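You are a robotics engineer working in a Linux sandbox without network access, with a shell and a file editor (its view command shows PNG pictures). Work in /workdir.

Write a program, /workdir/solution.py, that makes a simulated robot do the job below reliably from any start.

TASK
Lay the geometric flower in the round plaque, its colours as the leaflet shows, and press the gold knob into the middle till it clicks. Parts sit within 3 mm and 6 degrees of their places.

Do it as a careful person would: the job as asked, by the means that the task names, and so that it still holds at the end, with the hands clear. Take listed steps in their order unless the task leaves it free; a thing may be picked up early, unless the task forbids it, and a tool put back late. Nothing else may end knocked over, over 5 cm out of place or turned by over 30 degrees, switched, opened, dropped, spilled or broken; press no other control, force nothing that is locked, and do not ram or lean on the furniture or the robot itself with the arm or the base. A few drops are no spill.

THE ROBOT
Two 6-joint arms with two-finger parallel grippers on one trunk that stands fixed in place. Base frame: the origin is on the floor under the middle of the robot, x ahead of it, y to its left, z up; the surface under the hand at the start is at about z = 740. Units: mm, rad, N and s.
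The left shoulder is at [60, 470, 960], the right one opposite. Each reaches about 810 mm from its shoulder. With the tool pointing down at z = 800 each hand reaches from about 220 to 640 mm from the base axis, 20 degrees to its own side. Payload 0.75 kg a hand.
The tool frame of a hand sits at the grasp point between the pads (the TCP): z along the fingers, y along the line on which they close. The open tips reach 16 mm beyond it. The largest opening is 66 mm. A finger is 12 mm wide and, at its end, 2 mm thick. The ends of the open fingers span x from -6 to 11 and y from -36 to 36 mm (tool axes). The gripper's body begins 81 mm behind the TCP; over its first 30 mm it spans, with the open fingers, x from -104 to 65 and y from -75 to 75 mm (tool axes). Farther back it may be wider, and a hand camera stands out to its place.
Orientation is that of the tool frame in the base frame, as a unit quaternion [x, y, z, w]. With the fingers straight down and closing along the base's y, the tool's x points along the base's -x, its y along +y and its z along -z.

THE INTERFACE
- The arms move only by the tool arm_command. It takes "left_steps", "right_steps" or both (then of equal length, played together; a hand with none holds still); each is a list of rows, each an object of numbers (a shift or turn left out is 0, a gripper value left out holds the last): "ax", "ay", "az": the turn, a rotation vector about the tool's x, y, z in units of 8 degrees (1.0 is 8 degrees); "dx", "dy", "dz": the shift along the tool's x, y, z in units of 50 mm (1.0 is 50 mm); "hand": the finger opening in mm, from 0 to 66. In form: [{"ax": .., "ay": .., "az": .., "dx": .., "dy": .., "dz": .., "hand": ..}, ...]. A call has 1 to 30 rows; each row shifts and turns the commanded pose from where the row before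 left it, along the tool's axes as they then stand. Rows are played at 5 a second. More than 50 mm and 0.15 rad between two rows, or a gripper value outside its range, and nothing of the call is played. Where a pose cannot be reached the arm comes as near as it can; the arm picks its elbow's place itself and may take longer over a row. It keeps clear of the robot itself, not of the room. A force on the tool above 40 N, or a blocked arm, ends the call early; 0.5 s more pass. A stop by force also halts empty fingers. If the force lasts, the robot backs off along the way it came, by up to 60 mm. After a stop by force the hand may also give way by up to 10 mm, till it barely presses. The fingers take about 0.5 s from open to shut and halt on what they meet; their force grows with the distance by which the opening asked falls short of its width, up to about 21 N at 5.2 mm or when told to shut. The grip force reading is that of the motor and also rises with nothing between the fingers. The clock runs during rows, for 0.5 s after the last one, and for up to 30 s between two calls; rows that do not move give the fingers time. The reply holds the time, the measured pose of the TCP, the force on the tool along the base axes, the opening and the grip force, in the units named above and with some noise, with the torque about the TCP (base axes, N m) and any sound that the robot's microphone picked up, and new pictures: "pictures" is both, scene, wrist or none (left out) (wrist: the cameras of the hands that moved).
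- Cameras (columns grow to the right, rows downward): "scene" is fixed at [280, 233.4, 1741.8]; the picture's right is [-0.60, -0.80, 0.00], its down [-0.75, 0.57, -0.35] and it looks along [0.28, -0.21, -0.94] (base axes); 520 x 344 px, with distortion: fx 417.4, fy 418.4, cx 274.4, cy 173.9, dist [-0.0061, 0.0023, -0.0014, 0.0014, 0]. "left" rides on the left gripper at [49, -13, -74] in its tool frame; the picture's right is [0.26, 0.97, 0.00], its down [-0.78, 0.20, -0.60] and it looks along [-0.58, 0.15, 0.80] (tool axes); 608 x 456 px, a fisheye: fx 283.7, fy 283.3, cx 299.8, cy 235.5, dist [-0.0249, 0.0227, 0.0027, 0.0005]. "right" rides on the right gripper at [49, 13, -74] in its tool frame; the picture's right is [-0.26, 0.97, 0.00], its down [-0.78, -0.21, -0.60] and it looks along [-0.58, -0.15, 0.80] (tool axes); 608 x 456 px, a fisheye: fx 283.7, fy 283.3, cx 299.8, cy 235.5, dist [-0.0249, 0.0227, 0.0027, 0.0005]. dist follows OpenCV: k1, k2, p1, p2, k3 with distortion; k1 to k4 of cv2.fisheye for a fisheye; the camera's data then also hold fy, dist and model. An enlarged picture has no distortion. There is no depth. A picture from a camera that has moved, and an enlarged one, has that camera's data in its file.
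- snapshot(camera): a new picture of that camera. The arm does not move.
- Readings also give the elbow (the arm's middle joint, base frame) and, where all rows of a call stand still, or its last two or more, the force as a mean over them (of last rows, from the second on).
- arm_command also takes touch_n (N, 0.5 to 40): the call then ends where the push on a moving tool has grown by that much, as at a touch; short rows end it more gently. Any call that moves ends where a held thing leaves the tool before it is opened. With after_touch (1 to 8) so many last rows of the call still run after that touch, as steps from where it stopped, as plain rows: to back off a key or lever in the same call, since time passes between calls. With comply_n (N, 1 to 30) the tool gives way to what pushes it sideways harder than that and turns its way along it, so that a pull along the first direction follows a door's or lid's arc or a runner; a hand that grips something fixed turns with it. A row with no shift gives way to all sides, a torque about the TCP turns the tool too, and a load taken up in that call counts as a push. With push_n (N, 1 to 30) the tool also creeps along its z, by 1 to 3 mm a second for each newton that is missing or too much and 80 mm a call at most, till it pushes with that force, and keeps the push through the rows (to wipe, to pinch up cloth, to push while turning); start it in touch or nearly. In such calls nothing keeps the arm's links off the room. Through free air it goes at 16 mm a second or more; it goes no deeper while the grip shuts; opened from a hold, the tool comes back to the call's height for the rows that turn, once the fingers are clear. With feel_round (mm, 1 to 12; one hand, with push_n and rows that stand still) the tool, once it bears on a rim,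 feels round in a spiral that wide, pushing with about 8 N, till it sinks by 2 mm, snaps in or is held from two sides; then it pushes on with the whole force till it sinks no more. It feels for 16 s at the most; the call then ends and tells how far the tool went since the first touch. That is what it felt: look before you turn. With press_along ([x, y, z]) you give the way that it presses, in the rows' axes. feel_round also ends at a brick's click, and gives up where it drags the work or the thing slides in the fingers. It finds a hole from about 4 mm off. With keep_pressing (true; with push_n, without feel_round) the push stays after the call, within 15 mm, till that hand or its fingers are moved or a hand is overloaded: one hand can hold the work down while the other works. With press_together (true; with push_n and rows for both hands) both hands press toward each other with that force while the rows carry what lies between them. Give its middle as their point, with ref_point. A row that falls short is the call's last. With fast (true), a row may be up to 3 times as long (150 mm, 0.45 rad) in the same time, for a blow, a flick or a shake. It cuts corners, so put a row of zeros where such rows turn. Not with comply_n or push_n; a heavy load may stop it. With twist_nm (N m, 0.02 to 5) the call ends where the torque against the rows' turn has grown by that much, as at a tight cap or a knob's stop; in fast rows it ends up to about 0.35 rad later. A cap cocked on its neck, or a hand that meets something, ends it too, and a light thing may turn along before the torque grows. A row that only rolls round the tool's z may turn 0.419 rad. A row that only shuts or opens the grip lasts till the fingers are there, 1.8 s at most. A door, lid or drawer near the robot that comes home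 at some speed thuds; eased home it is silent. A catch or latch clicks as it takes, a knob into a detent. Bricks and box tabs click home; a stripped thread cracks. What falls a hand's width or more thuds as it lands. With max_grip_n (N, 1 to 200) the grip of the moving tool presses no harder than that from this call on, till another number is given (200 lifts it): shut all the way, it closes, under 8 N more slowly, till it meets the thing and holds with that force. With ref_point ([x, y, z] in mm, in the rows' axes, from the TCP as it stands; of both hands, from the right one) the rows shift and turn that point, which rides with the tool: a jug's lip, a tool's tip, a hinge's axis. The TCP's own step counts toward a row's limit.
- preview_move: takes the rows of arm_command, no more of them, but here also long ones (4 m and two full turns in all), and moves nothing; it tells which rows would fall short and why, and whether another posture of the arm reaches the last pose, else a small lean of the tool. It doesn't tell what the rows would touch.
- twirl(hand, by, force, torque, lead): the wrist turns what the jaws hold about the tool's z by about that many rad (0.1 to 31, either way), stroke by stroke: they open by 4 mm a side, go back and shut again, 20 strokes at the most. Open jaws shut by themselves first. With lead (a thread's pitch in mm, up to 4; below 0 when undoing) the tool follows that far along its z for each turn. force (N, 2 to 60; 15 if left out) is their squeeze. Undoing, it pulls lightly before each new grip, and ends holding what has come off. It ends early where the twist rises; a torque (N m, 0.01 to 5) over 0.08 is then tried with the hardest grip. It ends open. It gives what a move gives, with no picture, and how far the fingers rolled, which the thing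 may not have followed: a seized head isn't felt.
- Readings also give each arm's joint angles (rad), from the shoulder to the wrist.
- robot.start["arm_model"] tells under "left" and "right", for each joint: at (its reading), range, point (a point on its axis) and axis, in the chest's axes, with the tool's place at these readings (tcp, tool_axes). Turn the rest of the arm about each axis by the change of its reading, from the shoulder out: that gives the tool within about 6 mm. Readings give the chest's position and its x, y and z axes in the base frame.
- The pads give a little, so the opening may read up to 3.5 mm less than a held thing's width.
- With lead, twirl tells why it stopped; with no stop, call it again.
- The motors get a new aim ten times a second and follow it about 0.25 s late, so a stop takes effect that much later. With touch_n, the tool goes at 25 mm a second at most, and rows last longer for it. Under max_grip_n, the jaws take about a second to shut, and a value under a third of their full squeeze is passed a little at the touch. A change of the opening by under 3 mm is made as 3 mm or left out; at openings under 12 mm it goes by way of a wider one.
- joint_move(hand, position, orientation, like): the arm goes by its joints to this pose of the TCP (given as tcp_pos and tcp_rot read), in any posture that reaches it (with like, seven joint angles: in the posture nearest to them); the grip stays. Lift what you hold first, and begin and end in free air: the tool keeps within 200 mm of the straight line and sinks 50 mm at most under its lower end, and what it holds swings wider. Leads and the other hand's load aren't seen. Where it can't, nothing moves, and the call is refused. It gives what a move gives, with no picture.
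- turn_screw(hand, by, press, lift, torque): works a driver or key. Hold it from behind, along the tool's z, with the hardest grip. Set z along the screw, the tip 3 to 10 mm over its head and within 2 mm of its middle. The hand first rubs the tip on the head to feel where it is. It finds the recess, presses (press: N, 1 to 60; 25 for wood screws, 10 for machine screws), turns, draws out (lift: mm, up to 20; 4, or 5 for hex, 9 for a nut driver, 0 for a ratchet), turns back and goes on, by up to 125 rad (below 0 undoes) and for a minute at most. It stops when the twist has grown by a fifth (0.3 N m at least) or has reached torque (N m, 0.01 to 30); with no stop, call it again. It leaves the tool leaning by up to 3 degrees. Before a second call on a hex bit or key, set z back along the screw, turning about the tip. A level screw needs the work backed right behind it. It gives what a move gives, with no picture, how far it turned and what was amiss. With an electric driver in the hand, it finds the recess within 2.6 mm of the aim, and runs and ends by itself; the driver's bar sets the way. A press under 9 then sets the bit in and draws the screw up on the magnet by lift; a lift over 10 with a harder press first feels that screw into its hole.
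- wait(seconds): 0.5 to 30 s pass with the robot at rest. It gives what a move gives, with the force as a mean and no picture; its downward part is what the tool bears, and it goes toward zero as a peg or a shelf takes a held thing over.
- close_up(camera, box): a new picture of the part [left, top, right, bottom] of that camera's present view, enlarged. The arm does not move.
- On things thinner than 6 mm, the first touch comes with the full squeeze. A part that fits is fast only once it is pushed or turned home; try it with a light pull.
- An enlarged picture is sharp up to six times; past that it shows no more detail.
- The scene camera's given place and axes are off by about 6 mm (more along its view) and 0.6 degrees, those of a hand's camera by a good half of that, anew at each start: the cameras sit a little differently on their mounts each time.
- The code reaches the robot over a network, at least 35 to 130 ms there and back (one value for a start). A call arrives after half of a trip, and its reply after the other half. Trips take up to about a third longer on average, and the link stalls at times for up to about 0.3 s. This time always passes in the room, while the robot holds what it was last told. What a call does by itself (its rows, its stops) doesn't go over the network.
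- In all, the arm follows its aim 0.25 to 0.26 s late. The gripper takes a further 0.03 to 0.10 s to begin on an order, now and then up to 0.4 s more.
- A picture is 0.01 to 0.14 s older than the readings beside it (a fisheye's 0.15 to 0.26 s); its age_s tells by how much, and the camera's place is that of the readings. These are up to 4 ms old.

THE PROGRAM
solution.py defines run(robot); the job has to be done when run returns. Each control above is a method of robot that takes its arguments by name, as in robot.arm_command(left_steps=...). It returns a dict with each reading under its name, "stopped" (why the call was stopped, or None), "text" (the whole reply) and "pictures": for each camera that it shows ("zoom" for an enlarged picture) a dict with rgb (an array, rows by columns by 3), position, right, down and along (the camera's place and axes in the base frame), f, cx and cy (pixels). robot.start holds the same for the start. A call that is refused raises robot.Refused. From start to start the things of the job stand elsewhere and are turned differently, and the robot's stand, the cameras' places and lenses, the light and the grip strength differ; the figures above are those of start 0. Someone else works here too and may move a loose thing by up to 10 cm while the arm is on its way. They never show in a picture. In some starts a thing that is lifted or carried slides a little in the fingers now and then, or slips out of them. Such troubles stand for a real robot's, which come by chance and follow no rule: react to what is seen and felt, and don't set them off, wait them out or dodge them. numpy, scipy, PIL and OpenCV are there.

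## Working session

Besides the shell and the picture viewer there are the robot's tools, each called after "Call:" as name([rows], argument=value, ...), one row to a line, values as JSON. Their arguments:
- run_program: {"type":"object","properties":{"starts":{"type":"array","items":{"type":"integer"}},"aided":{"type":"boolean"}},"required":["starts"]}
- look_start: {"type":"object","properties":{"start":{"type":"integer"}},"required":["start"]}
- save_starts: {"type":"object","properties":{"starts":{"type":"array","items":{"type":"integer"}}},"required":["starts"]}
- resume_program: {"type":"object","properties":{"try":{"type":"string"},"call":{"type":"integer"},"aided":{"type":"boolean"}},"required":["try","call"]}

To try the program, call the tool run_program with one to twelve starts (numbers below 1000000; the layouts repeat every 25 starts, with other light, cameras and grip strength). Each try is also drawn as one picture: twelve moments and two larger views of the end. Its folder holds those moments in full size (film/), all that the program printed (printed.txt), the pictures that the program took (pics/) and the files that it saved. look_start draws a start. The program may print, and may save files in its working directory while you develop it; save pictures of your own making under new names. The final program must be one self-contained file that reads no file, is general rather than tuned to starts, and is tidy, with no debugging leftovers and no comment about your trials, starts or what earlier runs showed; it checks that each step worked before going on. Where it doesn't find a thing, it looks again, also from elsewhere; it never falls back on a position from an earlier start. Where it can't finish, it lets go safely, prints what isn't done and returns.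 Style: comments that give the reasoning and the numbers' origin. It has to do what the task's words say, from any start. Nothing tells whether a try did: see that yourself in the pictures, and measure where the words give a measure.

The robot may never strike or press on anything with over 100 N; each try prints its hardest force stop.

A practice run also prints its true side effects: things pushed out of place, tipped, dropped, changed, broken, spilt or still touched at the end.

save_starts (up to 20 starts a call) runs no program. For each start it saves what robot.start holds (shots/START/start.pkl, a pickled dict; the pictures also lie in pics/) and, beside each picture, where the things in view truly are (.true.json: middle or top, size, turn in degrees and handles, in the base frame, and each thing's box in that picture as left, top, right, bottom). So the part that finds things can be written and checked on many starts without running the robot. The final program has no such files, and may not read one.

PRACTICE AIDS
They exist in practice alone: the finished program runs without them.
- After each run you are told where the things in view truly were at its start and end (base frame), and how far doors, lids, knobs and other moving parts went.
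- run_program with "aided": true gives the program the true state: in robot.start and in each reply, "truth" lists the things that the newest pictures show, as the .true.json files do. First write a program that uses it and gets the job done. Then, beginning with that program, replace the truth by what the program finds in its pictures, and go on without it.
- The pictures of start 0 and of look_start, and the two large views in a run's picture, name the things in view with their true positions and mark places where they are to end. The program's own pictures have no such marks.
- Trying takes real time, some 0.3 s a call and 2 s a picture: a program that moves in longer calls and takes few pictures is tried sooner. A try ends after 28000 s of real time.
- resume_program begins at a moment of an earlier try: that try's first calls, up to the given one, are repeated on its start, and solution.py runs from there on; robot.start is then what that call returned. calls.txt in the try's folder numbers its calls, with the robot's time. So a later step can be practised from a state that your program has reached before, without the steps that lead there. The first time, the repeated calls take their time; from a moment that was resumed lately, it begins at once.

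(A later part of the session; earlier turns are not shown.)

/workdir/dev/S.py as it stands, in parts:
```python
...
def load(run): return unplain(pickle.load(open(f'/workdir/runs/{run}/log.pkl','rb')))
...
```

```bash
cd /workdir/dev; cat src/80_lay.py
```

```text
# ---------------------------------------------------------------- Laying the parts

BETWEEN_FINGERS = [170, 70, 430, 330]  # the box of a hand's picture that shows a held part


class Load:
    """A part in a hand: its pose in the tool's frame, where it lay, and whether it has run into something."""

    def __init__(self, kind, pose, origin):
        self.kind, self.pose, self.origin, self.bumped = kind, pose, origin, False


def is_holding(arm):
    return arm.load is not None and arm.width > 10  # no part is thinner than 16 mm


def same_turn(kind, pose, yaw):
    """The same part, with its frame turned by its symmetry to lie nearest to this yaw."""
    off = wrap(yaw - pose.yaw)
    return pose @ Pose.flat(0, 0, 0, off if kind.round else off - wrap(off, 2 * math.pi / kind.turns))


def close_in(table, arm, kind, pose):
    """Plan a grasp and look again from 22 mm above it, which leaves little room for the arm's errors.

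    Returns the part's pose, the grasp and its seat. If the part lies otherwise than it seemed, it plans once more.
    """
    for _ in range(2):
        grasp, seat = plan_grasp(table, arm, kind, pose)
        table.travel(arm, pose @ grasp.approach, 66)
        arm.steer((pose @ grasp.approach).shifted(EZ * 22), step=12)
        seen = table.find(arm.look(), kind, pose, 15)
        if seen is None:
            raise Trouble(f"a {kind.name} is not where it was seen")
        seen = same_turn(kind, seen, pose.yaw)
        if abs(wrap(seen.yaw - pose.yaw)) < 0.25:
            # Only a changed tilt can put the grasp out of reach, and the tilt is the least certain part of the pose.
            return seen if arm.reaches(seen @ grasp.approach, 0.005) else Pose(pose.R, seen.p), grasp, seat
        pose = seen
    raise Trouble(f"a {kind.name} has been turned")


def pick(table, arm, kind, pose, grasp):
    """From just above a part, take it and lift it."""
    target = pose @ grasp.approach
    arm.steer(target.shifted(EZ * 14), grip=grasp.opening)
    arm.steer(target, step=5)
    note('pick err', f1(arm.pose.p - target.p))
    # Friction makes small corrections overshoot, so a small miss is let be. Too low holds better than too high,
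    # and matters only in a pocket, where the fingertips have to stay over the rim.
    for _ in range(3):
        miss = arm.pose.p - target.p + 0.7 * EZ
        if np.linalg.norm(miss[:2] if grasp.lengthwise and miss[2] < 0 else miss) > 2.7:
            arm.steer(target)
            note('pick err', f1(arm.pose.p - target.p))
    if arm.pose.p[2] > target.p[2] + 3.5:
        raise Trouble(f"a {kind.name} or something beside it is under a finger")
    middle = arm.pose.inv()(pose([0, 0, TIP_HEIGHT]))
    arm.clasp()
    note('width', arm.width)
    # The pads give by up to 3.5 mm.
    if not kind.width - 5 < arm.width < (60 if grasp.lengthwise else kind.width + 3):
        raise Trouble(f"a {kind.name} did not come between the fingers")
    R = grasp.hold.R.T
    arm.load = Load(kind, Pose(R, (middle * [1, grasp.lengthwise, 1]) - R @ EZ * TIP_HEIGHT), pose)
    table.lift(arm)


def see_load(arm):
    """Measure anew how the part sits, as it may have slid. False if it sits askew or too deep between the pads."""
    load = arm.load
    if not is_holding(arm):
        raise Trouble(f"a {load.kind.name} slipped out of the fingers")
    picture = arm.look(BETWEEN_FINGERS)
    pose, share = measure_held(picture, load.kind, load.pose, load.bumped)
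    note('held', f1(pose.p), f1((load.pose.inv() @ pose).p), f1(eul(load.pose.inv() @ pose)), f2(share))
    keep('held', pic=picture, name=load.kind.name, expected=load.pose, held=pose, share=share)
    if share > 0.5:
        load.pose = pose
    return share > 0.4 and fingers_height(load.pose.inv()) > POCKET_DEPTH / 2


def insert(table, arm, seat):
    """Bring the held part to the floor of its pocket, by the seat's way. Returns whether it went in.

    Part and plaque are measured by the same camera from the same place, so the camera's errors cancel.
    """
    nose = EX * seat.nose * seat.length

    def tool(*stage):
        return plaque @ seat.pose(*stage) @ arm.load.pose.inv()

    def part():
        return (plaque @ seat.place).inv() @ arm.pose @ arm.load.pose

    def point():
        return part()(nose) - nose

    def hover(height, slack):
        for _ in range(4):
            note('hover', f1(point()), f1(eul(part())))
            if apart(arm.pose.p, tool(1, 1, -height).p) < slack:
                return True
            arm.steer(tool(1, 1, -height))
        return apart(arm.pose.p, tool(1, 1, -height).p) < slack + 0.7

    plaque = table.plaque
    table.unsure.add(seat.index)  # a part that slips from here on may fall right into its pocket
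    table.travel(arm, tool(1, 1, -20))
    if not see_load(arm):
        return False
    plaque = table.see_plaque(arm.look())
    # The laid parts stand 11 mm high, with 4 mm or more between them and the next one.
    if not hover(18, 4):
        return False
    arm.steer(tool(1, 1, -4))
    see_load(arm)
    plaque = table.see_plaque(arm.look())
    if not hover(4, 1.3):
        return False
    arm.load.bumped = True
    # The point dips in and is pushed forward. A few newtons guide the part, and do not turn it in the pads.
    ahead = (plaque @ seat.place).R[:, 0] * seat.nose
    arm.steer(tool(1, 1, min(3.5, seat.tilt * seat.length)), force=NO_FORCE, step=3)
    note('dip  ', f1(point()), f1(eul(part())), f1(arm.force))
    if point()[2] > -1.2:
        arm.steer(tool(1, 1, 3), force=-1.5 * EZ)
        note('dip  ', f1(point()), f1(eul(part())), f1(arm.force))
    arm.steer(tool(1, 0, 4), force=2.5 * ahead - 1.5 * EZ, step=2)
    note('ahead', f1(point()), f1(eul(part())), f1(arm.force))
    for down in (3, 6):
        if apart(point(), np.zeros(2)) > 5:
            return False  # the point has not caught in the pocket's corner
        arm.steer(tool(0.75, 0, 5), tool(0.5, 0, POCKET_DEPTH), force=2.5 * ahead - down * EZ, step=2)
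        note('half ', f1(point()), f1(part().p), f1(eul(part())), f1(arm.force))
        if part().p[2] < -POCKET_DEPTH / 2:
            break
    if apart(point(), np.zeros(2)) > 3.5:
        return False
    arm.steer(tool(0.25, 0, POCKET_DEPTH), tool(0, 0, POCKET_DEPTH), force=ahead - 5 * EZ)
    note('level', f1(part().p), f1(eul(part())), f1(arm.force))
    # With one end on the rim, its middle stays half a pocket's depth too high.
    return part().p[2] < -POCKET_DEPTH / 2 - 0.5


SPINS = sorted(np.arange(-6, 7) * 0.5, key=abs)


def free_spots(table, arm):
    """Bare places on the table near an arm: first those well off the plaque, which may have been moved."""
    spots = [np.array([x, y * arm.sign, TABLE_Z]) for x in range(280, 420, 25) for y in range(120, 440, 25)]
    # A part reaches 37 mm from its middle, and the open fingers as far.
    spots = [spot for spot in spots
             if apart(spot, table.plaque.p) > PLAQUE_RADIUS + 60 and apart(spot, arm.shoulder) > 310
             and np.linalg.norm(table.wood - spot[:2], axis=1).min(initial=99) > 40
             and all(apart(spot, pose.p) > 75 for _, pose in table.loose)]
    return sorted(spots, key=lambda spot: (apart(spot, table.plaque.p) < PLAQUE_RADIUS + 130, apart(spot, arm.pose.p)))


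def put_down(table, arm, taker):
    """Lay the held part where the taker can best take it, or else where it lay; returns that pose.

    For the other arm, it has to lie as near to it as may be and point at it, so that its hand can lean.
    """
    load, arm.load = arm.load, None
    hold, yaw = load.pose.inv(), (arm.pose @ load.pose).yaw - arm.bearing(arm.pose.p)
    spots, spins = free_spots(table, arm), [yaw + spin for spin in SPINS]
    if taker is not arm:
        spots, spins = sorted(spots, key=lambda spot: apart(spot, taker.shoulder)), (0, math.pi)
    # A part that lay tilted may have to be let go so, on its edge, for the hand's body to clear the table.
    tilted = Pose(turn(-EZ * load.origin.yaw) @ load.origin.R, EZ * load.origin.tilt * load.kind.width / 2)
    places = (Pose.flat(*spot, taker.bearing(spot) + spin) @ tilt
              for tilt in (Pose(), tilted) for spot in spots for spin in spins)
    place = next((p for p in places if body_is_clear(p @ hold, TABLE_Z + 6) and arm.reaches(p @ hold, 0.1)
                  and body_keeps_off(p @ hold, table.plaque, table.loose)), load.origin)
    note('PUT DOWN', f1(place.p), arm.side, 'for', taker.side)
    table.travel(arm, place @ hold)
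    arm.steer((place @ hold).shifted(EZ * 8))
    arm.steer(place @ hold, force=-2 * EZ, step=4)
    table.let_go(arm)
    return place


def take_askew(table, arm, kind, rough, pictures):
    """Take a part that lies on its side or leans on something, across the narrow way of its patch of colour."""
    floor = table.support(rough.p)
    patch = find_patch(pictures, kind.colour, np.r_[rough.p[:2], floor + 10], table.known_parts())
    keep('patch', pics=pictures, name=kind.name, rough=rough, patch=patch)
    if patch is None:
        raise Trouble(f"a {kind.name} is not where it was seen")
    middle, yaw, width = patch
    bearing = arm.bearing(middle)
    target = arm.tips_at(np.r_[middle[:2], floor + 9], bearing + wrap(yaw - bearing, math.pi), 0.03)
    note('ASKEW', kind.name, f1(middle), f1(math.degrees(yaw)), f1(width))
    table.travel(arm, target, min(66, width + 22))
    arm.steer(target.shifted(EZ * 32))
    arm.steer(target.shifted(EZ * 16))
    if arm.feel_down(16):
        arm.steer(arm.pose.shifted(EZ * 2), force=NO_FORCE)
    arm.clasp()
    note('width', arm.width)
    arm.load = Load(kind, target.inv() @ Pose.flat(*middle[:2], floor, yaw), rough)
    if not is_holding(arm):
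        raise Trouble(f"a {kind.name} did not come between the fingers")
    arm.steer(raised(arm.pose, CARRY_Z + 10), step=12)


def lay_flat(table, arm):
    """Set such a part down on the bare table, where it can be found again lying flat.

    Held by its faces, it is let go at a lean of 43 degrees: a petal on its side tips over from 34 degrees on.
    """
    lean = 0.75 if arm.width < PART_HEIGHT + 4 else 0.0

    def is_clear(tool):
        return (arm.reaches(tool, 0.15) and arm.reaches(raised(tool, CARRY_Z + 10), 0.15)
                and body_keeps_off(tool, table.plaque, table.loose))

    tools = (Pose(tool_axes(arm.bearing(spot) + spin) @ turn(EX * side * lean), spot + EZ * 8) @ Pose(p=-FINGERTIP)
             for spot in free_spots(table, arm) for spin in SPINS for side in (1, -1))
    tool = next(filter(is_clear, tools), None)
    if tool is None:
        raise Trouble("there is no room to lay a part down")
    note('LAY FLAT', f1(tool(FINGERTIP)), lean, f1(eul(tool)), f1(math.degrees(arm.roll(tool))))
    arm.steer(raised(tool, CARRY_Z + 10), step=30)
    arm.steer(tool.shifted(EZ * 24))
    arm.feel_down(26)
    arm.steer(arm.pose, force=NO_FORCE)
    arm.set_grip(arm.width + 9)
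    arm.load = None
    arm.steer(arm.pose @ Pose(p=-35 * EZ))
    table.stale = True


def choose_part(table, kind):
    """Take a loose part off the list: one on the plaque first, else the nearest."""
    def misses(pose):
        return sum(apart(pose.p, place) < SAME_PLACE for place in table.missed)

    def candidates():
        return [pose for other, pose in table.loose if other is kind]

    if all(misses(pose) > 1 for pose in candidates()):
        for picture in table.lookouts():
            spotted = spot_parts(picture, kind.colour, WORK_X, picture.pose.p[1] + np.array([-260, 260]), BOARD_Z)
            table.add_loose([(other, pose) for other, pose, _ in spotted], picture.pose.p)
            if any(misses(pose) <= 1 for pose in candidates()):
                break
    if not candidates():
        raise Trouble(f"no loose {kind.name} is in sight and within reach")
    rough = min(candidates(), key=lambda pose: (misses(pose), -table.support(pose.p), table.distance(pose.p)))
    table.loose = [(other, pose) for other, pose in table.loose if pose is not rough]
    return rough


def plan_grasp(table, arm, kind, pose):
    """The grasp for a part, and the seat that it leads into; no seat if the part has to be laid down nearer first."""
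    plans = []
    # The far pockets leave least choice of grasp, so they get the near parts, which leave most.
    pockets = sorted(table.open_pockets(kind), key=lambda k: -apart(table.pocket(k).p, arm.shoulder))
    for rank, index in enumerate(pockets):
        seats = all_seats(kind, index)
        grasp, direct, cost = choose_grasp(arm, kind, pose, table.known_parts(), table.plaque, seats)
        covered = any(apart(other.p, table.pocket(index).p) < 35 for _, other in table.loose)
        plans.append((cost + 0.5 * rank + 9 * covered, grasp, direct, seats))
    cost, grasp, direct, seats = min(plans, key=lambda plan: plan[0])
    if grasp is None:
        raise Trouble(f"a {kind.name} lies out of reach")
    note('PLAN', kind.name, 'pocket', seats[0].index, 'direct', direct, 'lengthwise', grasp.lengthwise, f2(grasp.key), 'cost', f1(cost), 'opening', f1(grasp.opening))
    return grasp, best_seat(arm, table.plaque, seats, grasp.hold) if direct else None


def locate(table, arm, kind, rough):
    """A part's pose from 70 mm above, and if need be from the side too. One that lies askew is laid flat instead."""
    pictures = []
    for aside in (0, 1.3 * arm.sign):
        above = arm.reaching(arm.short_of(rough.p + EZ * 70), arm.bearing(rough.p) + aside, 0.03)
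        table.travel(table.use(arm), above, 66)
        pictures.append(arm.look())
        pose = table.find(pictures[-1], kind, rough, 70)
        if pose:
            # If what was found is a neighbour, the part that was looked for takes its place on the list.
            table.loose = [(other, rough if other is kind and apart(place.p, pose.p) < SAME_PLACE else place)
                           for other, place in table.loose]
            return pose
    take_askew(table, arm, kind, rough, pictures)
    lay_flat(table, arm)
    return None


def lay(table, kind):
    """Bring one loose part of a kind into one of its pockets.

    If it does not go in as it is held, it is laid down and taken afresh, and after that passed to the other arm.
    """
    rough = choose_part(table, kind)
    first = table.nearest_arm(rough.p)
    second = table.other(first)
    for arm, taker in ((first, first), (first, second), (second, second), (second, first), (first, first)):
        table.missed.append(rough.p)  # till it is in the hand; after a trouble, another part is then tried first
        pose = locate(table, arm, kind, rough)
        if pose is None:
            return
        pose, grasp, seat = close_in(table, arm, kind, pose)
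        pick(table, arm, kind, pose, grasp)
        table.missed.pop()
        if kind is KNOB:
            table.clicks_before_knob = table.link.clicks
        if seat and any(insert(table, arm, seat) for _ in range(3)):
            table.let_go(arm)
            table.check_pocket(arm, seat.index)
            if seat.index not in table.seated:
                raise Trouble(f"a {kind.name} does not lie in its pocket")
            return
        rough = put_down(table, arm, taker)
    raise Trouble(f"a {kind.name} does not go into its pocket")


KNOB_TOP = PART_HEIGHT + Knob.DOME - POCKET_DEPTH


def press_knob(table):
    """Press on the seated knob with closed fingertips, harder and harder, till it clicks. True if it has."""
    if table.clicked:
        return True
    arm = table.use(min(table.arms, key=lambda arm: (arm in table.parked, apart(table.plaque.p, arm.shoulder))))
    table.travel(arm, arm.tips_at(table.plaque.p + EZ * 50, None, 0.1), 66)
    dome = arm.tips_at(table.see_plaque(arm.look())(EZ * KNOB_TOP), None, 0.1)
    arm.steer(dome.shifted(EZ * 12), grip=0)
    for _ in range(3):
        arm.steer(dome.shifted(EZ * 5))
        if apart(arm.pose.p, dome.p) < 1.5:
            break
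    arm.steer(dome, force=-3 * EZ, step=3)
    note('dome', f1(arm.pose.p - dome.p), f1(arm.force))
    # Push fits take 5 to 45 N, and the robot stops by itself at 40. Fingers that sink by 8 mm have slid off the dome.
    for force in range(8, 60, 4):
        arm.steer(arm.pose, force=-force * EZ)
        note('press', force, f1(arm.pose.p - dome.p), f1(arm.force), table.link.clicks)
        if table.clicked or arm.force[2] > 37 or arm.pose.p[2] < dome.p[2] - 8:
            break
    table.let_go(arm)
    table.stale = True
    return table.clicked
```

```bash
cd /workdir/dev; cat src/65_grasp.py; cat replay.py mont.py dbg.py
```

```text
# ---------------------------------------------------------------- Ways to take a part and to put it in

# The fingertips end this far over a part's bottom, so they stay 3.5 mm over the plaque when it is in its pocket.
TIP_HEIGHT = POCKET_DEPTH + 3.5
PAD = tip_corners(0).mean(0) - 5 * EZ  # the middle of what a pad then covers of the part, in the tool's frame
# Points of an open finger, from its pad outward: it tapers from 9 mm to 3 mm over its last 26 mm.
FINGER = np.array([(x, y, z) for x in (-7, 2, 11) for z, thick in ((16, 3), (8, 5), (0, 7), (-10, 9))
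                   for y in (0, thick)], float)


def grasp_pose(flip, pitch):
    """The tool in a part's frame: pads in the middle of its flats, leaning along its length.

    A lean lowers a corner of the fingertips. They rise to make up for it, up to 3.5 mm under the part's top.
    """
    R = turn(EY * pitch) @ tool_axes(flip)
    dip = ((FINGERTIP - tip_corners(0)) @ R[2]).max()
    return Pose(R, [-R[0] @ PAD, 0, min(TIP_HEIGHT + dip, PART_HEIGHT - 3.5) - R[2] @ FINGERTIP])


def fingers_height(hold):
    """How far the fingertips' lowest corner is over a held part's bottom, and so how deep the part can be set."""
    return hold(tip_corners(0))[:, 2].min()


class Grasp:
    """A way to take a part: the tool in the part's frame as it comes, and once the pads have squared the part.

    twist and roll are what the pads have to square; gap is the room beside each open finger.
    The cost is 0 for an upright, square grasp with 8 mm of room, and about 3 for one that is just tolerable.
    """

    def __init__(self, kind, flip, pitch, yaw, twist, roll, gap):
        self.key, self.lengthwise = (flip, pitch), yaw != 0 and not kind.round
        square = grasp_pose(flip, pitch)
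        # A pointed end that misses the pad shoots the part away, so the pads reach 4 mm past the points.
        turned = Pose(turn(EZ * yaw)) @ square @ Pose(p=4 * EZ * self.lengthwise)
        self.hold = square if kind.round else turned
        self.can_seat = not self.lengthwise and fingers_height(square) > POCKET_DEPTH + 1
        extent = (lifted(kind.outline) @ turn(EZ * (yaw + twist)))[:, 1]
        self.opening = min(66.0, np.ptp(extent) + 2 * gap)
        middle = level(yaw + twist + math.pi / 2) * (extent.max() + extent.min()) / 2
        R = turn(EZ * (yaw + twist)) @ turn(EX * roll) @ square.R
        self.approach = Pose(R, turned(FINGERTIP) + middle - R @ FINGERTIP)
        self.cost = 3 * pitch ** 2 + 4 * abs(twist) + 7 * abs(roll) + 3 * self.lengthwise + 0.15 * (8 - gap)


@functools.lru_cache(maxsize=None)
def all_grasps(kind):
    """Cheapest first. A petal turns square between closing pads from 20 degrees off.

    Its pointed ends give no such hold: taken lengthwise, it is only carried to a better place.
    """
    flips, pitches = (0, math.pi), np.radians(np.arange(-56, 57, 4))
    if kind is KNOB:
        # The camera is kept 25 degrees or more off the knob's axis, so that the rim shows how it is held.
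        ways, flips, pitches = [(yaw, 0, 0) for yaw in np.arange(18) * math.pi / 9], (0,), pitches[pitches < 0.1]
    else:
        ways = ([(0, twist, roll) for twist in (0, -0.17, 0.17, -0.35, 0.35) for roll in (0, -0.17, 0.17)]
                + [(math.pi / 2, 0, roll) for roll in (0, -0.12, 0.12)])
    choices = itertools.product(flips, pitches, ways, (8, 4.5))
    return sorted((Grasp(kind, flip, pitch, *way, gap) for flip, pitch, way, gap in choices), key=lambda g: g.cost)


def body_is_clear(tool, top):
    return tool(GRIPPER_BODY)[:, 2].min() > top


def body_keeps_off(tool, plaque, parts):
    """Whether the hand's body, where it is too low to pass over them, stays beside the plaque and these parts."""
    body = tool(GRIPPER_BODY)
    return all(apart(point, plaque.p) > PLAQUE_RADIUS + 30 and all(apart(point, pose.p) > 60 for _, pose in parts)
               for point in body[body[:, 2] < PLAQUE_Z + 20])


def finger_room(tool, opening, parts):
    """Least sideways distance between the open fingers and these parts."""
    points = tool(np.vstack([(FINGER + [0, opening / 2, 0]) * [1, side, 1] for side in (-1, 1)]))
    room = 99.0
    for kind, pose in parts:
        local = pose.inv()(points)
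        local = local[local[:, 2] < kind.height + 4]
        room = ((local[:, None, :2] - kind.outline) * kind.normals).sum(2).max(1).min(initial=room)
    return room


class Seat:
    """A part's way into a pocket: pointed end first, like a foot into a shoe. nose is that end's side of x.

    The pocket leaves 0.5 mm a side, and the arm comes to rest about 1 mm from where it is sent. But held
    back by 4 mm, a dipped point has over 2 mm of room a side; pushed forward, it is centred by the pocket's
    corner, and as the part comes level its sides follow.
    """

    def __init__(self, kind, index, yaw, nose):
        self.index, self.nose = index, nose
        self.place = POCKETS[index][1] @ Pose.flat(0, 0, 0, yaw)
        self.length = (kind.outline[:, 0] * nose).max()
        # With the point 4.5 mm deep, the part's widest place then meets the rim.
        self.tilt = min(0.15, 4.5 / (self.length + 5))
        self.back = 3.0 if kind.round else 4.0

    def pose(self, tilt, back, depth):
        """The part in the plaque's frame, with these shares of the tilt and the way back, and its point so deep."""
        point = [self.nose * (self.length - self.back * back), 0, -depth]
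        tipped = Pose(turn(EY * self.nose * self.tilt * tilt), point)
        return self.place @ tipped @ Pose(p=[-self.nose * self.length, 0, 0])


def all_seats(kind, index):
    """The knob may go in at each sixth of a turn: the fingers then stand between the petals' points."""
    if kind.turns == 1:
        return [Seat(kind, index, 0, -1)]
    turns = 6 if kind is KNOB else 2
    return [Seat(kind, index, k * 2 * math.pi / turns, nose) for k in range(turns) for nose in (-1, 1)]


def strain(arm, tool):
    """The cost of a nearly straight elbow, with which the arm follows its aim badly."""
    return 0.02 * max(0, arm.stretch(tool) - 570)


def best_seat(arm, plaque, seats, hold):
    """The seat that a part, held like this, can be brought into with the hand most upright; or None."""
    best, least = None, math.inf
    for seat in seats:
        tools = [plaque @ seat.pose(*stage) @ hold for stage in ((1, 1, 3), (0, 0, POCKET_DEPTH))]
        cost = max(math.pi - tool.tilt + strain(arm, tool) for tool in tools) + 0.05 * abs(arm.roll(tools[1]))
        if cost < least and all(body_is_clear(tool, PLAQUE_Z + 20) and arm.reaches(tool, 0.06) for tool in tools):
            best, least = seat, cost
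    return best


def choose_grasp(arm, kind, pose, others, plaque, seats):
    """The cheapest grasp, whether it leads straight into a seat (else the part is laid down nearer), and its cost."""
    leads, best = {}, (None, False, 99.0)
    neighbours = [(other, place) for other, place in others if apart(place.p, pose.p) < 90]
    for grasp in all_grasps(kind):
        if grasp.cost >= best[2]:
            break
        tool = pose @ grasp.approach
        if not (body_is_clear(tool, BOARD_Z + 7) and arm.reaches(tool, 0.01)):
            continue
        # The last 15 mm of reach take the shoulder near its stop, or the hand's body below the parts' tops.
        easy = body_is_clear(tool, TABLE_Z + 28) and arm.reaches(tool, 0.03)
        if not body_keeps_off(tool, plaque, [] if easy else others):
            continue
        if grasp.can_seat and grasp.key not in leads:
            leads[grasp.key] = best_seat(arm, plaque, seats, grasp.hold) is not None
        direct = grasp.can_seat and leads[grasp.key]
        squeeze = max(0, 4 - finger_room(tool, grasp.opening, neighbours))
        cost = grasp.cost + 3 * (not direct) + 3 * (not easy) + strain(arm, tool) + 0.6 * squeeze
        if cost < best[2]:
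            best = grasp, direct, cost
    return best
from S import *
import S, os
def calibrated(run, start, side):
    class R: pass
    R.start=pickle.load(open(f'/workdir/shots/{start}/start.pkl','rb'))
    P=f'/workdir/runs/{run}/pics/'; names=sorted(f[:-4] for f in os.listdir(P) if f.endswith('.png') and not f.startswith('000'))
    link=Link(R); arm=Arm(link,side); sc=SceneCamera(link)
    q=[iter(names[:2])]; link.picture=lambda c,b,w: pic_file(P+next(q[0])+'.png',w)
    plaque,_=sc.plaque(0.0,set())
    q[0]=iter([n for n in names if n.endswith(side)]); views=[]
    for k in range(7):
        pic=arm.look(); seen=see_plaque(pic,plaque,(25,12,0) if views else (75,40,20))
        if arm.white is None: arm.white=grout_white(pic,seen)
        views.append((pic.read,pic.pose.inv()@seen)); fit_errors(arm,views,plaque)
    pic=arm.look(); seen=see_plaque(pic,plaque,(0,10)); fit_errors(arm,views,plaque,touch=pic.pose.inv()@seen)
    def look(name):
        q[0]=iter([name]); return arm.look()
    return arm, look
if __name__=='__main__':
    arm,look=calibrated('059_start148',148,'left')
    for name in ('198_left','200_left','204_left'):
        pic=look(name)
        sp=[p for k,p,_ in spot_parts(pic,'yellow',(440,580),(340,480),BOARD_Z)]
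        for rough in sp:
            p,s=measure_part(pic,YELLOW,rough); print(name,'now',p.p,eul(p),round(s,2))
            p,s=measure_part(pic,YELLOW,p); print(name,'again',p.p,eul(p),round(s,2))
            tc=pic.pose.inv()
            for roll in (-0.4,0.4):
                st=tc@rough@Pose(p=EZ*8)@Pose(turn(EX*roll))@Pose(p=-EZ*8)
                p,s=fit_part(pic,YELLOW,st,(7,5,3),near(st,tc.R,(FREE,FREE,0.4,0.01,0.01,FREE)))
                p,s=fit_part(pic,YELLOW,p,(3,2.5,1.5,1,0.7,0.5),near(p,tc.R,(FREE,FREE,6,0.2,0.2,FREE)))
                p=pic.pose@p; print('    roll',roll,p.p,eul(p),round(s,2))
import sys,numpy as np
from PIL import Image
def mont(files,out,cols=3,gain=1.0,size=None):
    ims=[Image.open(f).convert('RGB') if isinstance(f,str) else Image.fromarray(f) for f in files]
    if size: ims=[i.resize((size,int(i.height*size/i.width)),Image.LANCZOS) for i in ims]
    w=max(i.width for i in ims);h=max(i.height for i in ims)
    M=Image.new('RGB',(w*min(cols,len(ims)),h*((len(ims)+cols-1)//cols)))
    for k,i in enumerate(ims): M.paste(i,(k%cols*w,k//cols*h))
    Image.fromarray(np.clip(np.array(M)*gain,0,255).astype(np.uint8)).save(out)
if __name__=='__main__': mont(sys.argv[3:],'/workdir/dev/m.png',int(sys.argv[1]),float(sys.argv[2]))
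import pickle
LOG = []; NOTES = []; SPY = []
BUDGET = 1400
class Budget(BaseException): pass
def note(*a): NOTES.append(f'{SPY[0].n if SPY else 0} ' + ' '.join(map(str, a)))
class Spy:
    def __init__(s, robot):
        SPY[:] = [s]; s.r = robot; s.start = robot.start; s.Refused = robot.Refused; s.n = 0; s.t = 0; s.truth = robot.start.get('truth')
    def __getattr__(s, name):
        f = getattr(s.r, name)
        def g(**kw):
            if s.n > BUDGET: raise Budget()
            r = f(**kw); s.n += 1; s.t = r.get('time_s', s.t)
            if s.n == 1: note('KEYS', [k for k in r if not k.startswith(('left', 'right'))])
            if r.get('truth'): s.truth = r['truth']
            if r.get('stopped'): print('   STOPPED', s.n, r['stopped'][:70]); note('STOPPED', r['stopped'])
            odd = [l for l in r['text'].split('\n') if not l.startswith(('left_', 'right_', 'time_s', 'chest', 'left joints', 'right joints', 'stopped', 'taken', 'stops so far', 'force stops so far')) and 'it has an f' not in l and l.strip()]
            if odd and name != 'preview_move': note('TEXT', odd, [k for k in r if not k.startswith(('left', 'right'))])
            return r
        return g
def f1(v): return np.round(np.asarray(v, float), 1).tolist()
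def f2(v): return np.round(np.asarray(v, float), 2).tolist()
def eul(P): return np.degrees(Rotation.from_matrix(P.R).as_euler('xyz'))
def plain(v):
    if isinstance(v, Pose): return ('Pose', v.R, v.p)
    if isinstance(v, Picture): return ('Picture', {k: plain(x) for k, x in v.__dict__.items() if k in ('rgb','pose','focal','middle','fisheye','dist','read','tool','white')})
    if isinstance(v, (list, tuple)): return [plain(x) for x in v]
    if isinstance(v, dict): return {k: plain(x) for k, x in v.items()}
    return v
def keep(tag, **kw): LOG.append(dict(tag=tag, n=SPY[0].n if SPY else 0, **plain(kw)))
def dump(): pickle.dump(LOG, open('log.pkl', 'wb')); open('notes.txt', 'w').write('\n'.join(NOTES) + '\n')
_run = run
def run(robot):
    try: _run(Spy(robot))
    finally: print('calls', SPY[0].n, 't', SPY[0].t); dump()
```

```bash
cd /workdir/dev; P=../runs/067_start176/pics; python3 mont.py 4 1.5 $P/199_left.png $P/202_left.png $P/212_left.png $P/215_left.png $P/225_left.png $P/242_left.png $P/249_left.png $P/253_left.png $P/271_left.png $P/274_left.png $P/311_left.png $P/314_left.png; python3 - <<'E'
from PIL import Image
i=Image.open('/workdir/dev/m.png'); i.resize((1824,int(i.height*1824/i.width))).save('/workdir/dev/m.png')
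import json,glob
for n in ('199','202','212','215','225','242','249','253','271','274','311','314'):
    j=json.load(open(f'/workdir/runs/067_start176/pics/{n}_left.json')); print(n,{k:j[k] for k in ('position','along','right')})
E
cat src/75_slide.py
```

```text
199 {'position': [345.1, 50.4, 898.6], 'along': [-0.3091, -0.108, -0.9449], 'right': [-0.0397, -0.9912, 0.1262]}
202 {'position': [348.1, 51.9, 880.2], 'along': [-0.3096, -0.1073, -0.9448], 'right': [-0.0345, -0.9917, 0.1239]}
212 {'position': [346.7, 49.1, 897.7], 'along': [-0.3125, -0.1085, -0.9437], 'right': [-0.0382, -0.9912, 0.1266]}
215 {'position': [346.8, 51.2, 882.0], 'along': [-0.2772, -0.1169, -0.9536], 'right': [-0.0391, -0.9904, 0.1328]}
225 {'position': [346.3, 50.0, 898.2], 'along': [-0.2779, -0.1102, -0.9543], 'right': [-0.0489, -0.9905, 0.1286]}
242 {'position': [350.6, 118.7, 889.7], 'along': [-0.1065, -0.5855, -0.8037], 'right': [0.9942, -0.0514, -0.0943]}
249 {'position': [264.3, 160.4, 894.6], 'along': [0.4459, -0.2759, -0.8515], 'right': [0.4845, 0.8743, -0.0296]}
253 {'position': [265.0, 113.1, 870.9], 'along': [0.4728, 0.2682, -0.8394], 'right': [-0.4282, 0.9024, 0.0471]}
271 {'position': [265.8, 157.9, 898.6], 'along': [0.4482, -0.2746, -0.8507], 'right': [0.4812, 0.8761, -0.0294]}
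274 {'position': [265.3, 114.7, 868.6], 'along': [0.4705, 0.2684, -0.8406], 'right': [-0.426, 0.9033, 0.05]}
311 {'position': [264.5, 156.6, 898.7], 'along': [0.4514, -0.2748, -0.849], 'right': [0.4798, 0.8769, -0.0287]}
314 {'position': [263.8, 113.7, 869.7], 'along': [0.471, 0.266, -0.8411], 'right': [-0.4264, 0.9033, 0.0468]}
# ---------------------------------------------------------------- Moving the plaque

def segment_distances(points, a, b):
    s = np.clip((points - a) @ (b - a) / ((b - a) @ (b - a) + 1e-9), 0, 1)
    return np.linalg.norm(points - a - s[:, None] * (b - a), axis=1)


def working_place(table):
    """Where the plaque should lie for the arms to reach all pockets, with a free way there.

    At x = 362, as the arms read it, the hands that work at its near rim just keep clear of the robot's stand.
    """
    near = Pose(POINTING_DOWN, [362, 0, PLAQUE_Z])
    least = 2 * near.p[0] - np.mean([arm.reading(near).p[0] for arm in table.arms])
    obstacles = np.vstack([table.wood] + [pose(lifted(kind.outline))[:, :2] for kind, pose in table.loose])
    jobs = {(table.nearest_arm(pose.p), k) for kind, pose in table.loose for k in table.open_pockets(kind)}

    def reach(arm, pocket):
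        """A hand can lean along a pocket's length, which adds 110 mm to its reach, but not across it."""
        return apart(pocket.p, arm.shoulder) - 110 * abs(math.cos(pocket.yaw - arm.bearing(pocket.p)))

    def cost(goal):
        gap = segment_distances(obstacles, table.plaque.p[:2], goal.p[:2]).min(initial=999) - PLAQUE_RADIUS
        return max((reach(arm, goal @ POCKETS[k][1]) for arm, k in jobs), default=0) + 2 * max(0, 14 - gap)

    return min((Pose.flat(least + x, y, PLAQUE_Z, table.plaque.yaw)
                for x in range(0, 40, 6) for y in sorted(range(-60, 70, 5), key=abs)), key=cost)


def pushing_pose(arm, tips, drawing):
    """For drawing, the hands turn their narrow camera sides to each other; for pushing, the cameras face the plaque."""
    return arm.tips_at(tips, arm.sign * (1.1 if drawing else 0.1), 0.06)


def set_fingers(table, spots, drawing):
    """Lower each hand's closed fingertips at its spot in the plaque's frame.

    For drawing they go onto a pocket's floor, for pushing half way down the rim.
    """
    plaque = table.plaque
    for arm, spot in zip(table.arms, spots):
        table.unpark(arm)
        table.travel(arm, pushing_pose(arm, plaque(spot) + EZ * 50, drawing), grip=66)
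    for arm, spot in zip(table.arms, spots):
        arm.steer(pushing_pose(arm, plaque(spot) + EZ * 28, drawing))
        seen = table.see_plaque(arm.look())
        if apart(seen.p, plaque.p) > 20:
            raise Trouble("the plaque has been moved")
        top = pushing_pose(arm, seen(spot), drawing)
        arm.steer(top.shifted(EZ * 16), grip=0)
        if drawing:
            arm.steer(top.shifted(-EZ * POCKET_DEPTH), force=-3 * EZ, step=5)
        else:
            arm.steer(top.shifted(-EZ * PLAQUE_HEIGHT / 2), force=NO_FORCE, step=5)
        note('fingers', f1(arm.pose.p - top.p), f1(arm.lag), f1(math.degrees(math.pi - arm.pose.tilt)))
        if arm.pose.p[2] > top.p[2] - POCKET_DEPTH / 2:
            raise Trouble("the fingers came down on the plaque's top")


def slide(table, goal, drawing):
    """Move the plaque to a goal with both hands' fingertips, against its friction of about 15 N.

    One arm alone is too soft across its plane for that; two brace each other. They still trail by
    centimetres, so each stroke adds what is missing. It ends early if a finger slips off or an arm is held back.
    """
    arms = table.arms

    def tips():
        return np.array([arm.pose(FINGERTIP) for arm in arms])

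    starts = tips()
    ways = (goal @ table.plaque.inv())(starts) - starts
    ways += 10 * unit(ways)  # the room between the fingers and what they push on
    # Pushing runs along the arms' stiff planes, where long strokes would drive the force up to the robot's stop.
    stroke = 25 if drawing else 11
    length = np.linalg.norm(ways, axis=1).max()
    leans = [pushing_pose(arm, start, drawing).R for arm, start in zip(arms, starts)]
    for count in range(int(1.7 * length / stroke) + 6):
        now = tips()
        done, risen = ((now - starts) * ways).sum() / (ways * ways).sum() * length, (now - starts)[:, 2]
        forces = np.array([arm.force for arm in arms])
        note('slide', f1(done), f1(now), [(f1(a.lag), f1(a.force)) for a in arms])
        slipped = risen.max() > 7 or drawing and risen.min() < -7
        if done > length - 3 or slipped or max(np.linalg.norm(arm.lag) for arm in arms) > 62:
            break
        wanted = starts + ways * min(1, (done + stroke) / length)
        # The plaque fixes the distance between the hands, so they are moved as one rigid body.
        spin = wrap(heading(wanted[0] - wanted[1]) - heading(now[0] - now[1]))
        strokes = (wanted - now).mean(0) + 0.5 * spin * np.cross(EZ, now - now.mean(0))
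        if drawing:
            # The first pull lifts upright fingers by 2 mm, and leaning ones ride up the pocket's wall as on a ramp.
            # To press them down any further would only add friction.
            strokes[:, 2] = [-(1 + 12 * (math.pi - arm.pose.tilt)) * (count < 2) for arm in arms]
        else:
            # The strokes shrink as the force nears the robot's stop at 40 N. An arm that pushes outward also
            # bears down, which adds to the plaque's friction: the aim rises to keep that near 5 N.
            strokes *= np.clip((36 - np.linalg.norm(forces, axis=1).max()) / 14, 0.3, 1)
            strokes[:, 2] = np.clip(0.25 * (forces[:, 2] - 5) - 0.3 * risen, -1.5, 2)
        moves = {}
        for k, arm in enumerate(arms):
            lean = pushing_pose(arm, wanted[k], drawing).R
            change, leans[k] = turn_vector(lean @ leans[k].T), lean
            moves[arm] = [Pose(turn(s * change) @ arm.aim.R, arm.aim(FINGERTIP) + s * strokes[k]) @ Pose(p=-FINGERTIP)
                          for s in (1 / 3, 2 / 3, 1)]
        play(moves, rest=2)
    # The load is taken off before the fingers rise, or they would spring forward.
    play({arm: arm.route(arm.aim, arm.read.shifted(-3 * unit(way)), 15) for arm, way in zip(arms, ways)}, rest=2)
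    play({arm: [arm.aim.shifted(EZ * z) for z in (15, 30, 45, 60)] for arm in arms})
    table.stale = True


def draw_in(table):
    """Draw the plaque to its working place by two empty outer pockets. True once it is there, or as near as it gets."""
    plaque = table.plaque
    if not table.drawn:
        table.home, table.goal = plaque, working_place(table)
    travel = table.goal.p - plaque.p
    spots = [POCKETS[k][1]([8, 0, 0]) for k in range(6, 12) if k not in table.seated]
    pairs = [(a, b) for a in spots for b in spots if (plaque(a) - plaque(b))[1] > 150]  # a hand is 150 mm wide
    note('DRAW', f1(plaque.p), f1(math.degrees(plaque.yaw)), 'goal', f1(table.goal.p), f1(math.degrees(table.goal.yaw)))
    # Each further draw gains less, so the goal widens.
    there = np.linalg.norm(travel) < 15 + 10 * table.drawn and abs(wrap(plaque.yaw - table.goal.yaw)) < 0.3
    if there or not pairs or table.draws >= 6:
        return True
    table.draws += 1

    def cost(pair):
        """The arms pull best side by side and at about 530 mm from their shoulders."""
        points = plaque(pair) + travel / 2
        return sum(abs(apart(p, arm.shoulder) - 530) for p, arm in zip(points, table.arms)) + 0.3 * np.ptp(points[:, 0])

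    set_fingers(table, min(pairs, key=cost), drawing=True)
    table.drawn += 1
    slide(table, table.goal, drawing=True)
    return False


def push_back(table):
    """Push the plaque back to where it was found. True once it is there, well within the task's 5 cm."""
    if table.home is None or apart(table.home.p, table.plaque.p) < 35:
        return True
    travel = table.home.p - table.plaque.p
    note('BACK', f1(table.plaque.p), f1(math.degrees(table.plaque.yaw)), 'home', f1(table.home.p), f1(math.degrees(table.home.yaw)))
    if abs(heading(travel)) > 1.2:
        raise Trouble("the plaque lies beside or beyond its place, where the hands cannot push it from")
    behind = math.pi + np.clip(0.6 * heading(travel), -0.3, 0.3) - table.plaque.yaw
    # At 50 degrees to each side the fingers cradle the disc, and each arm pushes along its stiff plane.
    # They go farther round where the robot's stand leaves them no room there.
    for spread in np.radians([50, 56, 62, 68]):
        spots = [(PLAQUE_RADIUS + 14) * level(behind + side * spread) for side in (-1, 1)]
        if all(arm.reaches(Pose(tool_axes(arm.sign * 0.1), table.plaque(spot) - 6 * EX), 0.07)
               for arm, spot in zip(table.arms, spots)):
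            break
    note('spread', f1(math.degrees(spread)))
    set_fingers(table, spots, drawing=False)
    slide(table, table.plaque.shifted(travel), drawing=False)
    return False
```

View /workdir/dev/m.png

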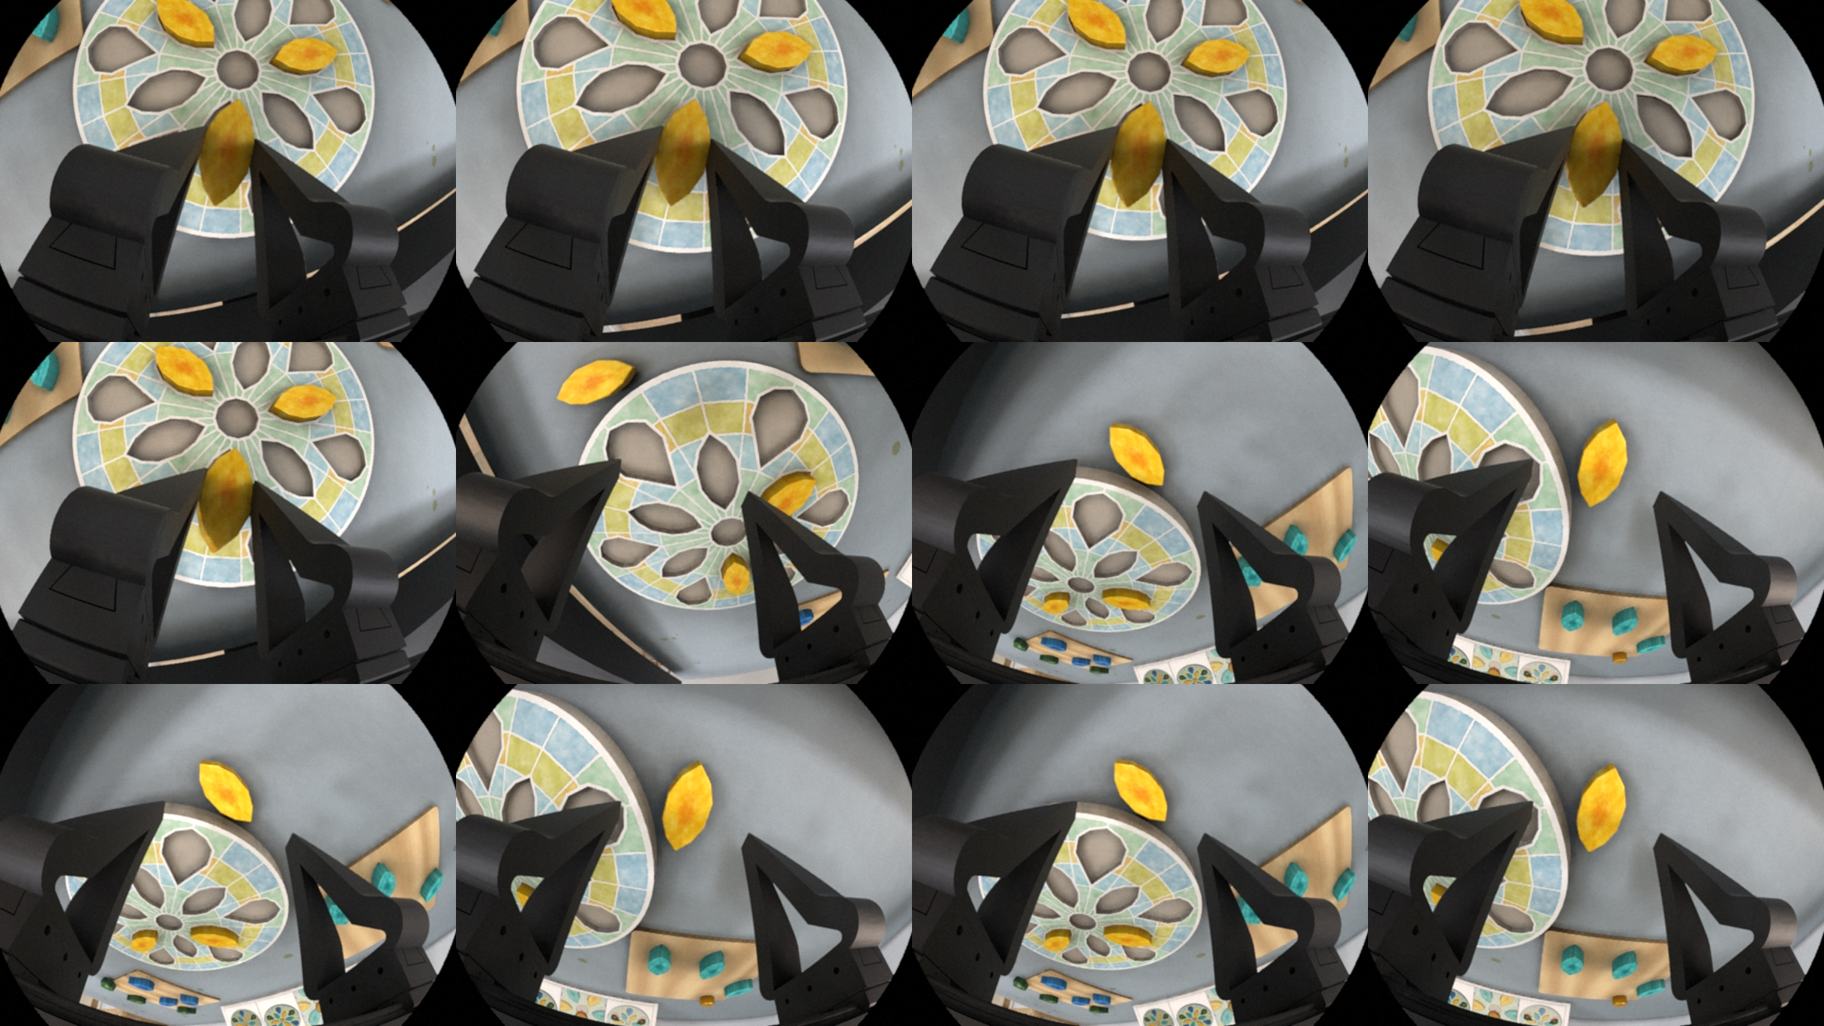

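```bash
cd /workdir/dev; python3 build.py 99 dbg.py; cat src/55_calib.py; grep -n "PLAQUE_RADIUS\b.*=\|^BOARD_Z\|^PLAQUE_Z\|^TABLE_Z\|^WORK_X" src/*.py; grep -n "def parking_poses" -A22 src/60_scene.py
```

```text
TOUCH_OPENING = 20  # both fingertips fit on one tile, and the camera sees between them


def fit_errors(arm, views, plaque, touch=None):
    """Set the arm's errors so that all views agree on one plaque pose, and a fingertip lies on it at the touch.

    The spreads follow the robot's data: a few degrees in all, a few millimetres, 0.4 degrees for the camera.
    A view of the plaque is good to 0.5 mm and 0.1 degrees; each one's largest miss is returned in these units.
    """
    spread = np.r_[[0.04] * 6, [6.0] * 3, 0.007, 0.007, 0.001, [3.0] * 3]

    def misses(errors):
        mount, out = arm.camera_mount(errors), []
        for read, seen in views:
            camera = arm.true(read, errors) @ mount
            expected = plaque @ seen.inv()
            out += [(camera.p - expected.p) / 0.5, turn_vector(camera.R @ expected.R.T) / 0.002]
        if touch:
            out.append([(mount @ touch).inv()(tip_corners(TOUCH_OPENING))[:, 2].min() / 0.1])
        return np.concatenate(out + [errors / spread])

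    fit = least_squares(misses, arm.errors, x_scale=spread, loss="soft_l1", f_scale=2)
    note(arm.side, 'dq', f2(np.degrees(fit.x[:6])), 'shift', f1(fit.x[6:9]), 'cam', f2(np.degrees(fit.x[9:12])), f1(fit.x[12:]), 'res', f1(abs(fit.fun[:6 * len(views)].reshape(-1, 6)).max(1)))
    arm.errors = fit.x
    return abs(fit.fun[:6 * len(views)]).reshape(-1, 6).max(1)


# Views of the plaque as (ahead, aside, height, roll, lean). The first is high, where large errors matter least.
# They differ in every joint, most of all in the roll, which tells the camera's mount from the wrist.
CALIBRATION_VIEWS = ((-30, 0, 180, 0, 0), (-40, 0, 120, 0.5, 0), (0, 60, 90, -2, 0), (20, 0, 80, 0, 0.25),
                     (0, -60, 90, 2, 0), (-70, 0, 70, 0.6, -0.1), (0, 0, 70, -0.6, 0))


def calibrate(arm, plaque):
    """Find where the hand and its camera truly are, from several views of the plaque and one touch on it."""
    arm.errors = np.zeros(15)
    bearing = arm.bearing(plaque.p)
    out, side = level(bearing), level(bearing + math.pi / 2)
    middle = plaque.p - out * max(0, apart(plaque.p, arm.shoulder) - 545)  # as far out as the hand stays upright
    views, misses = [], []
    for ahead, aside, height, roll, lean in CALIBRATION_VIEWS:
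        point = middle + ahead * out + aside * side + height * EZ
        point[0] = max(point[0], 300)
        arm.move(arm.reaching(point, bearing + roll, 0.03, lean), grip=66, rest=3)
        picture = arm.look()
        # Each view improves the errors, so that the next one needs less of a search.
        seen = see_plaque(picture, plaque, (25, 12, 0) if views else (75, 40, 20))
        if seen:
            if arm.white is None:
                arm.white = grout_white(picture, seen)
            views.append((picture.read, picture.pose.inv() @ seen))
            misses = fit_errors(arm, views, plaque)
    while len(views) > 5 and max(misses) > 4:
        del views[np.argmax(misses)]
        misses = fit_errors(arm, views, plaque)
    if len(views) < 5 or max(misses) > 8:
        raise Trouble("the views of the plaque do not agree")
    # The views leave the fingertips' height open by about 7 mm, as the camera's mount is not exact.
    # They are set down on the olive ring, which has flat tiles 30 mm wide between the pockets.
    spots = [p for p in (plaque(89 * level(k * SIXTH)) for k in range(6)) if p[0] > 300]
    spot = min(spots, key=lambda p: apart(p, arm.shoulder))
    top = arm.tips_at(spot, heading(plaque.p - spot), 0.1)
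    arm.steer(top.shifted(EZ * 35), top.shifted(EZ * 10), step=15, grip=TOUCH_OPENING)
    if not arm.feel_down(28):
        raise Trouble("the fingers did not touch the plaque")
    note('pressed', f1(arm.pose.p - top.p), f1(arm.lag), f1(arm.force))
    picture = arm.look()
    seen = see_plaque(picture, plaque, (0, 10))
    if seen is None:
        raise Trouble("the plaque is not where it was seen")
    arm.move(top.shifted(EZ * 70), grip=66)
    fit_errors(arm, views, plaque, touch=picture.pose.inv() @ seen)
src/20_shapes.py:40:TABLE_Z = 740.0
src/20_shapes.py:41:PLAQUE_RADIUS, PLAQUE_HEIGHT, POCKET_DEPTH = 124.0, 22.0, 6.0
src/20_shapes.py:42:PLAQUE_Z = TABLE_Z + PLAQUE_HEIGHT
src/60_scene.py:4:WORK_X = (215, 810)
src/60_scene.py:5:BOARD_Z = TABLE_Z + 5  # parts lie on boards 6 mm thick, or half off them
76:def parking_poses(arm, eye):
77-    """Folded poses of an arm, first those that hide least of the work from the eye."""
78-    work = np.array([[530, 330], [530, 110], [530, -110], [530, -330], [370, 0]])
79-
80-    def hidden(pose):
81-        elbow = arm.joints(pose)[2][0]
82-        points = np.array([pose.p, pose([-104, 0, -95]), arm.wrist(pose), (elbow + arm.wrist(pose)) / 2, elbow])
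83-        shadow = eye + (points - eye) * (eye[2] - TABLE_Z) / np.maximum(eye[2] - points[:, 2:], 1)
84-        return np.maximum(0, 300 - np.linalg.norm(shadow[:, None, :2] - work, axis=2)).sum()
85-
86-    bearings = -arm.sign * np.radians([0, 25, 50, 70])
87-    return sorted((Pose(tool_axes(b), arm.shoulder + 220 * level(b) + EZ * 80) for b in bearings), key=hidden)
```

Call:
run_program(starts=[176])

```text
start 176: the program ran to its end; ended at 1003 s after 611 calls; force stops 0; side effects: none; picture: runs/068_start176/film.png
truly, at the start (base frame, mm): round plaque middle [508.0, -46.0, 751.0], turned -89.0 degrees; yellow petal middle [475.0, 295.0, 754.0], turned -152.0 degrees; teal petal middle [478.0, 205.0, 754.0], turned -5.0 degrees; yellow petal middle [638.0, 180.0, 754.0], turned -151.0 degrees; teal petal middle [478.0, 141.0, 754.0], turned 3.0 degrees; yellow petal middle [549.0, 199.0, 754.0], turned -42.0 degrees; teal petal middle [563.0, 284.0, 754.0], turned 147.0 degrees; blue petal middle [469.0, -250.0, 754.0], turned 26.0 degrees; green petal middle [441.0, -377.0, 753.0], turned 85.0 degrees; blue petal middle [594.0, -240.0, 754.0], turned -5.0 degrees; green petal middle [541.0, -398.0, 754.0], turned 44.0 degrees; blue petal middle [587.0, -307.0, 754.0], turned -108.0 degrees; green petal middle [674.0, -338.0, 754.0], turned -133.0 degrees; gold knob middle [639.0, 257.0, 756.0], turned -69.0 degrees; slim petal board middle [548.0, 205.0, 743.0], turned -90.0 degrees; wide petal board middle [557.0, -306.0, 743.0], turned -87.0 degrees
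truly, at the end (base frame, mm): round plaque middle [490.0, -44.0, 751.0], turned -92.0 degrees; yellow petal middle [487.0, -96.0, 765.0], turned 87.0 degrees; teal petal middle [533.0, -71.0, 765.0], turned 148.0 degrees; yellow petal middle [445.0, -16.0, 765.0], turned 148.0 degrees; teal petal middle [443.0, -68.0, 765.0], turned -152.0 degrees; yellow petal middle [535.0, -20.0, 765.0], turned 29.0 degrees; teal petal middle [491.0, 8.0, 765.0], turned 88.0 degrees; blue petal middle [536.0, 30.0, 765.0], turned 58.0 degrees; green petal middle [442.0, -118.0, 765.0], turned -122.0 degrees; blue petal middle [402.0, -40.0, 765.0], turned 178.0 degrees; green petal middle [577.0, -48.0, 765.0], turned -2.0 degrees; blue petal middle [530.0, -121.0, 765.0], turned -62.0 degrees; green petal middle [448.0, 34.0, 765.0], turned 118.0 degrees; gold knob middle [490.0, -44.0, 767.0], turned -105.0 degrees; wide petal board middle [557.0, -306.0, 743.0], turned -87.0 degrees
The flower is laid and the knob has clicked.
calls 611 t 1001.0
```

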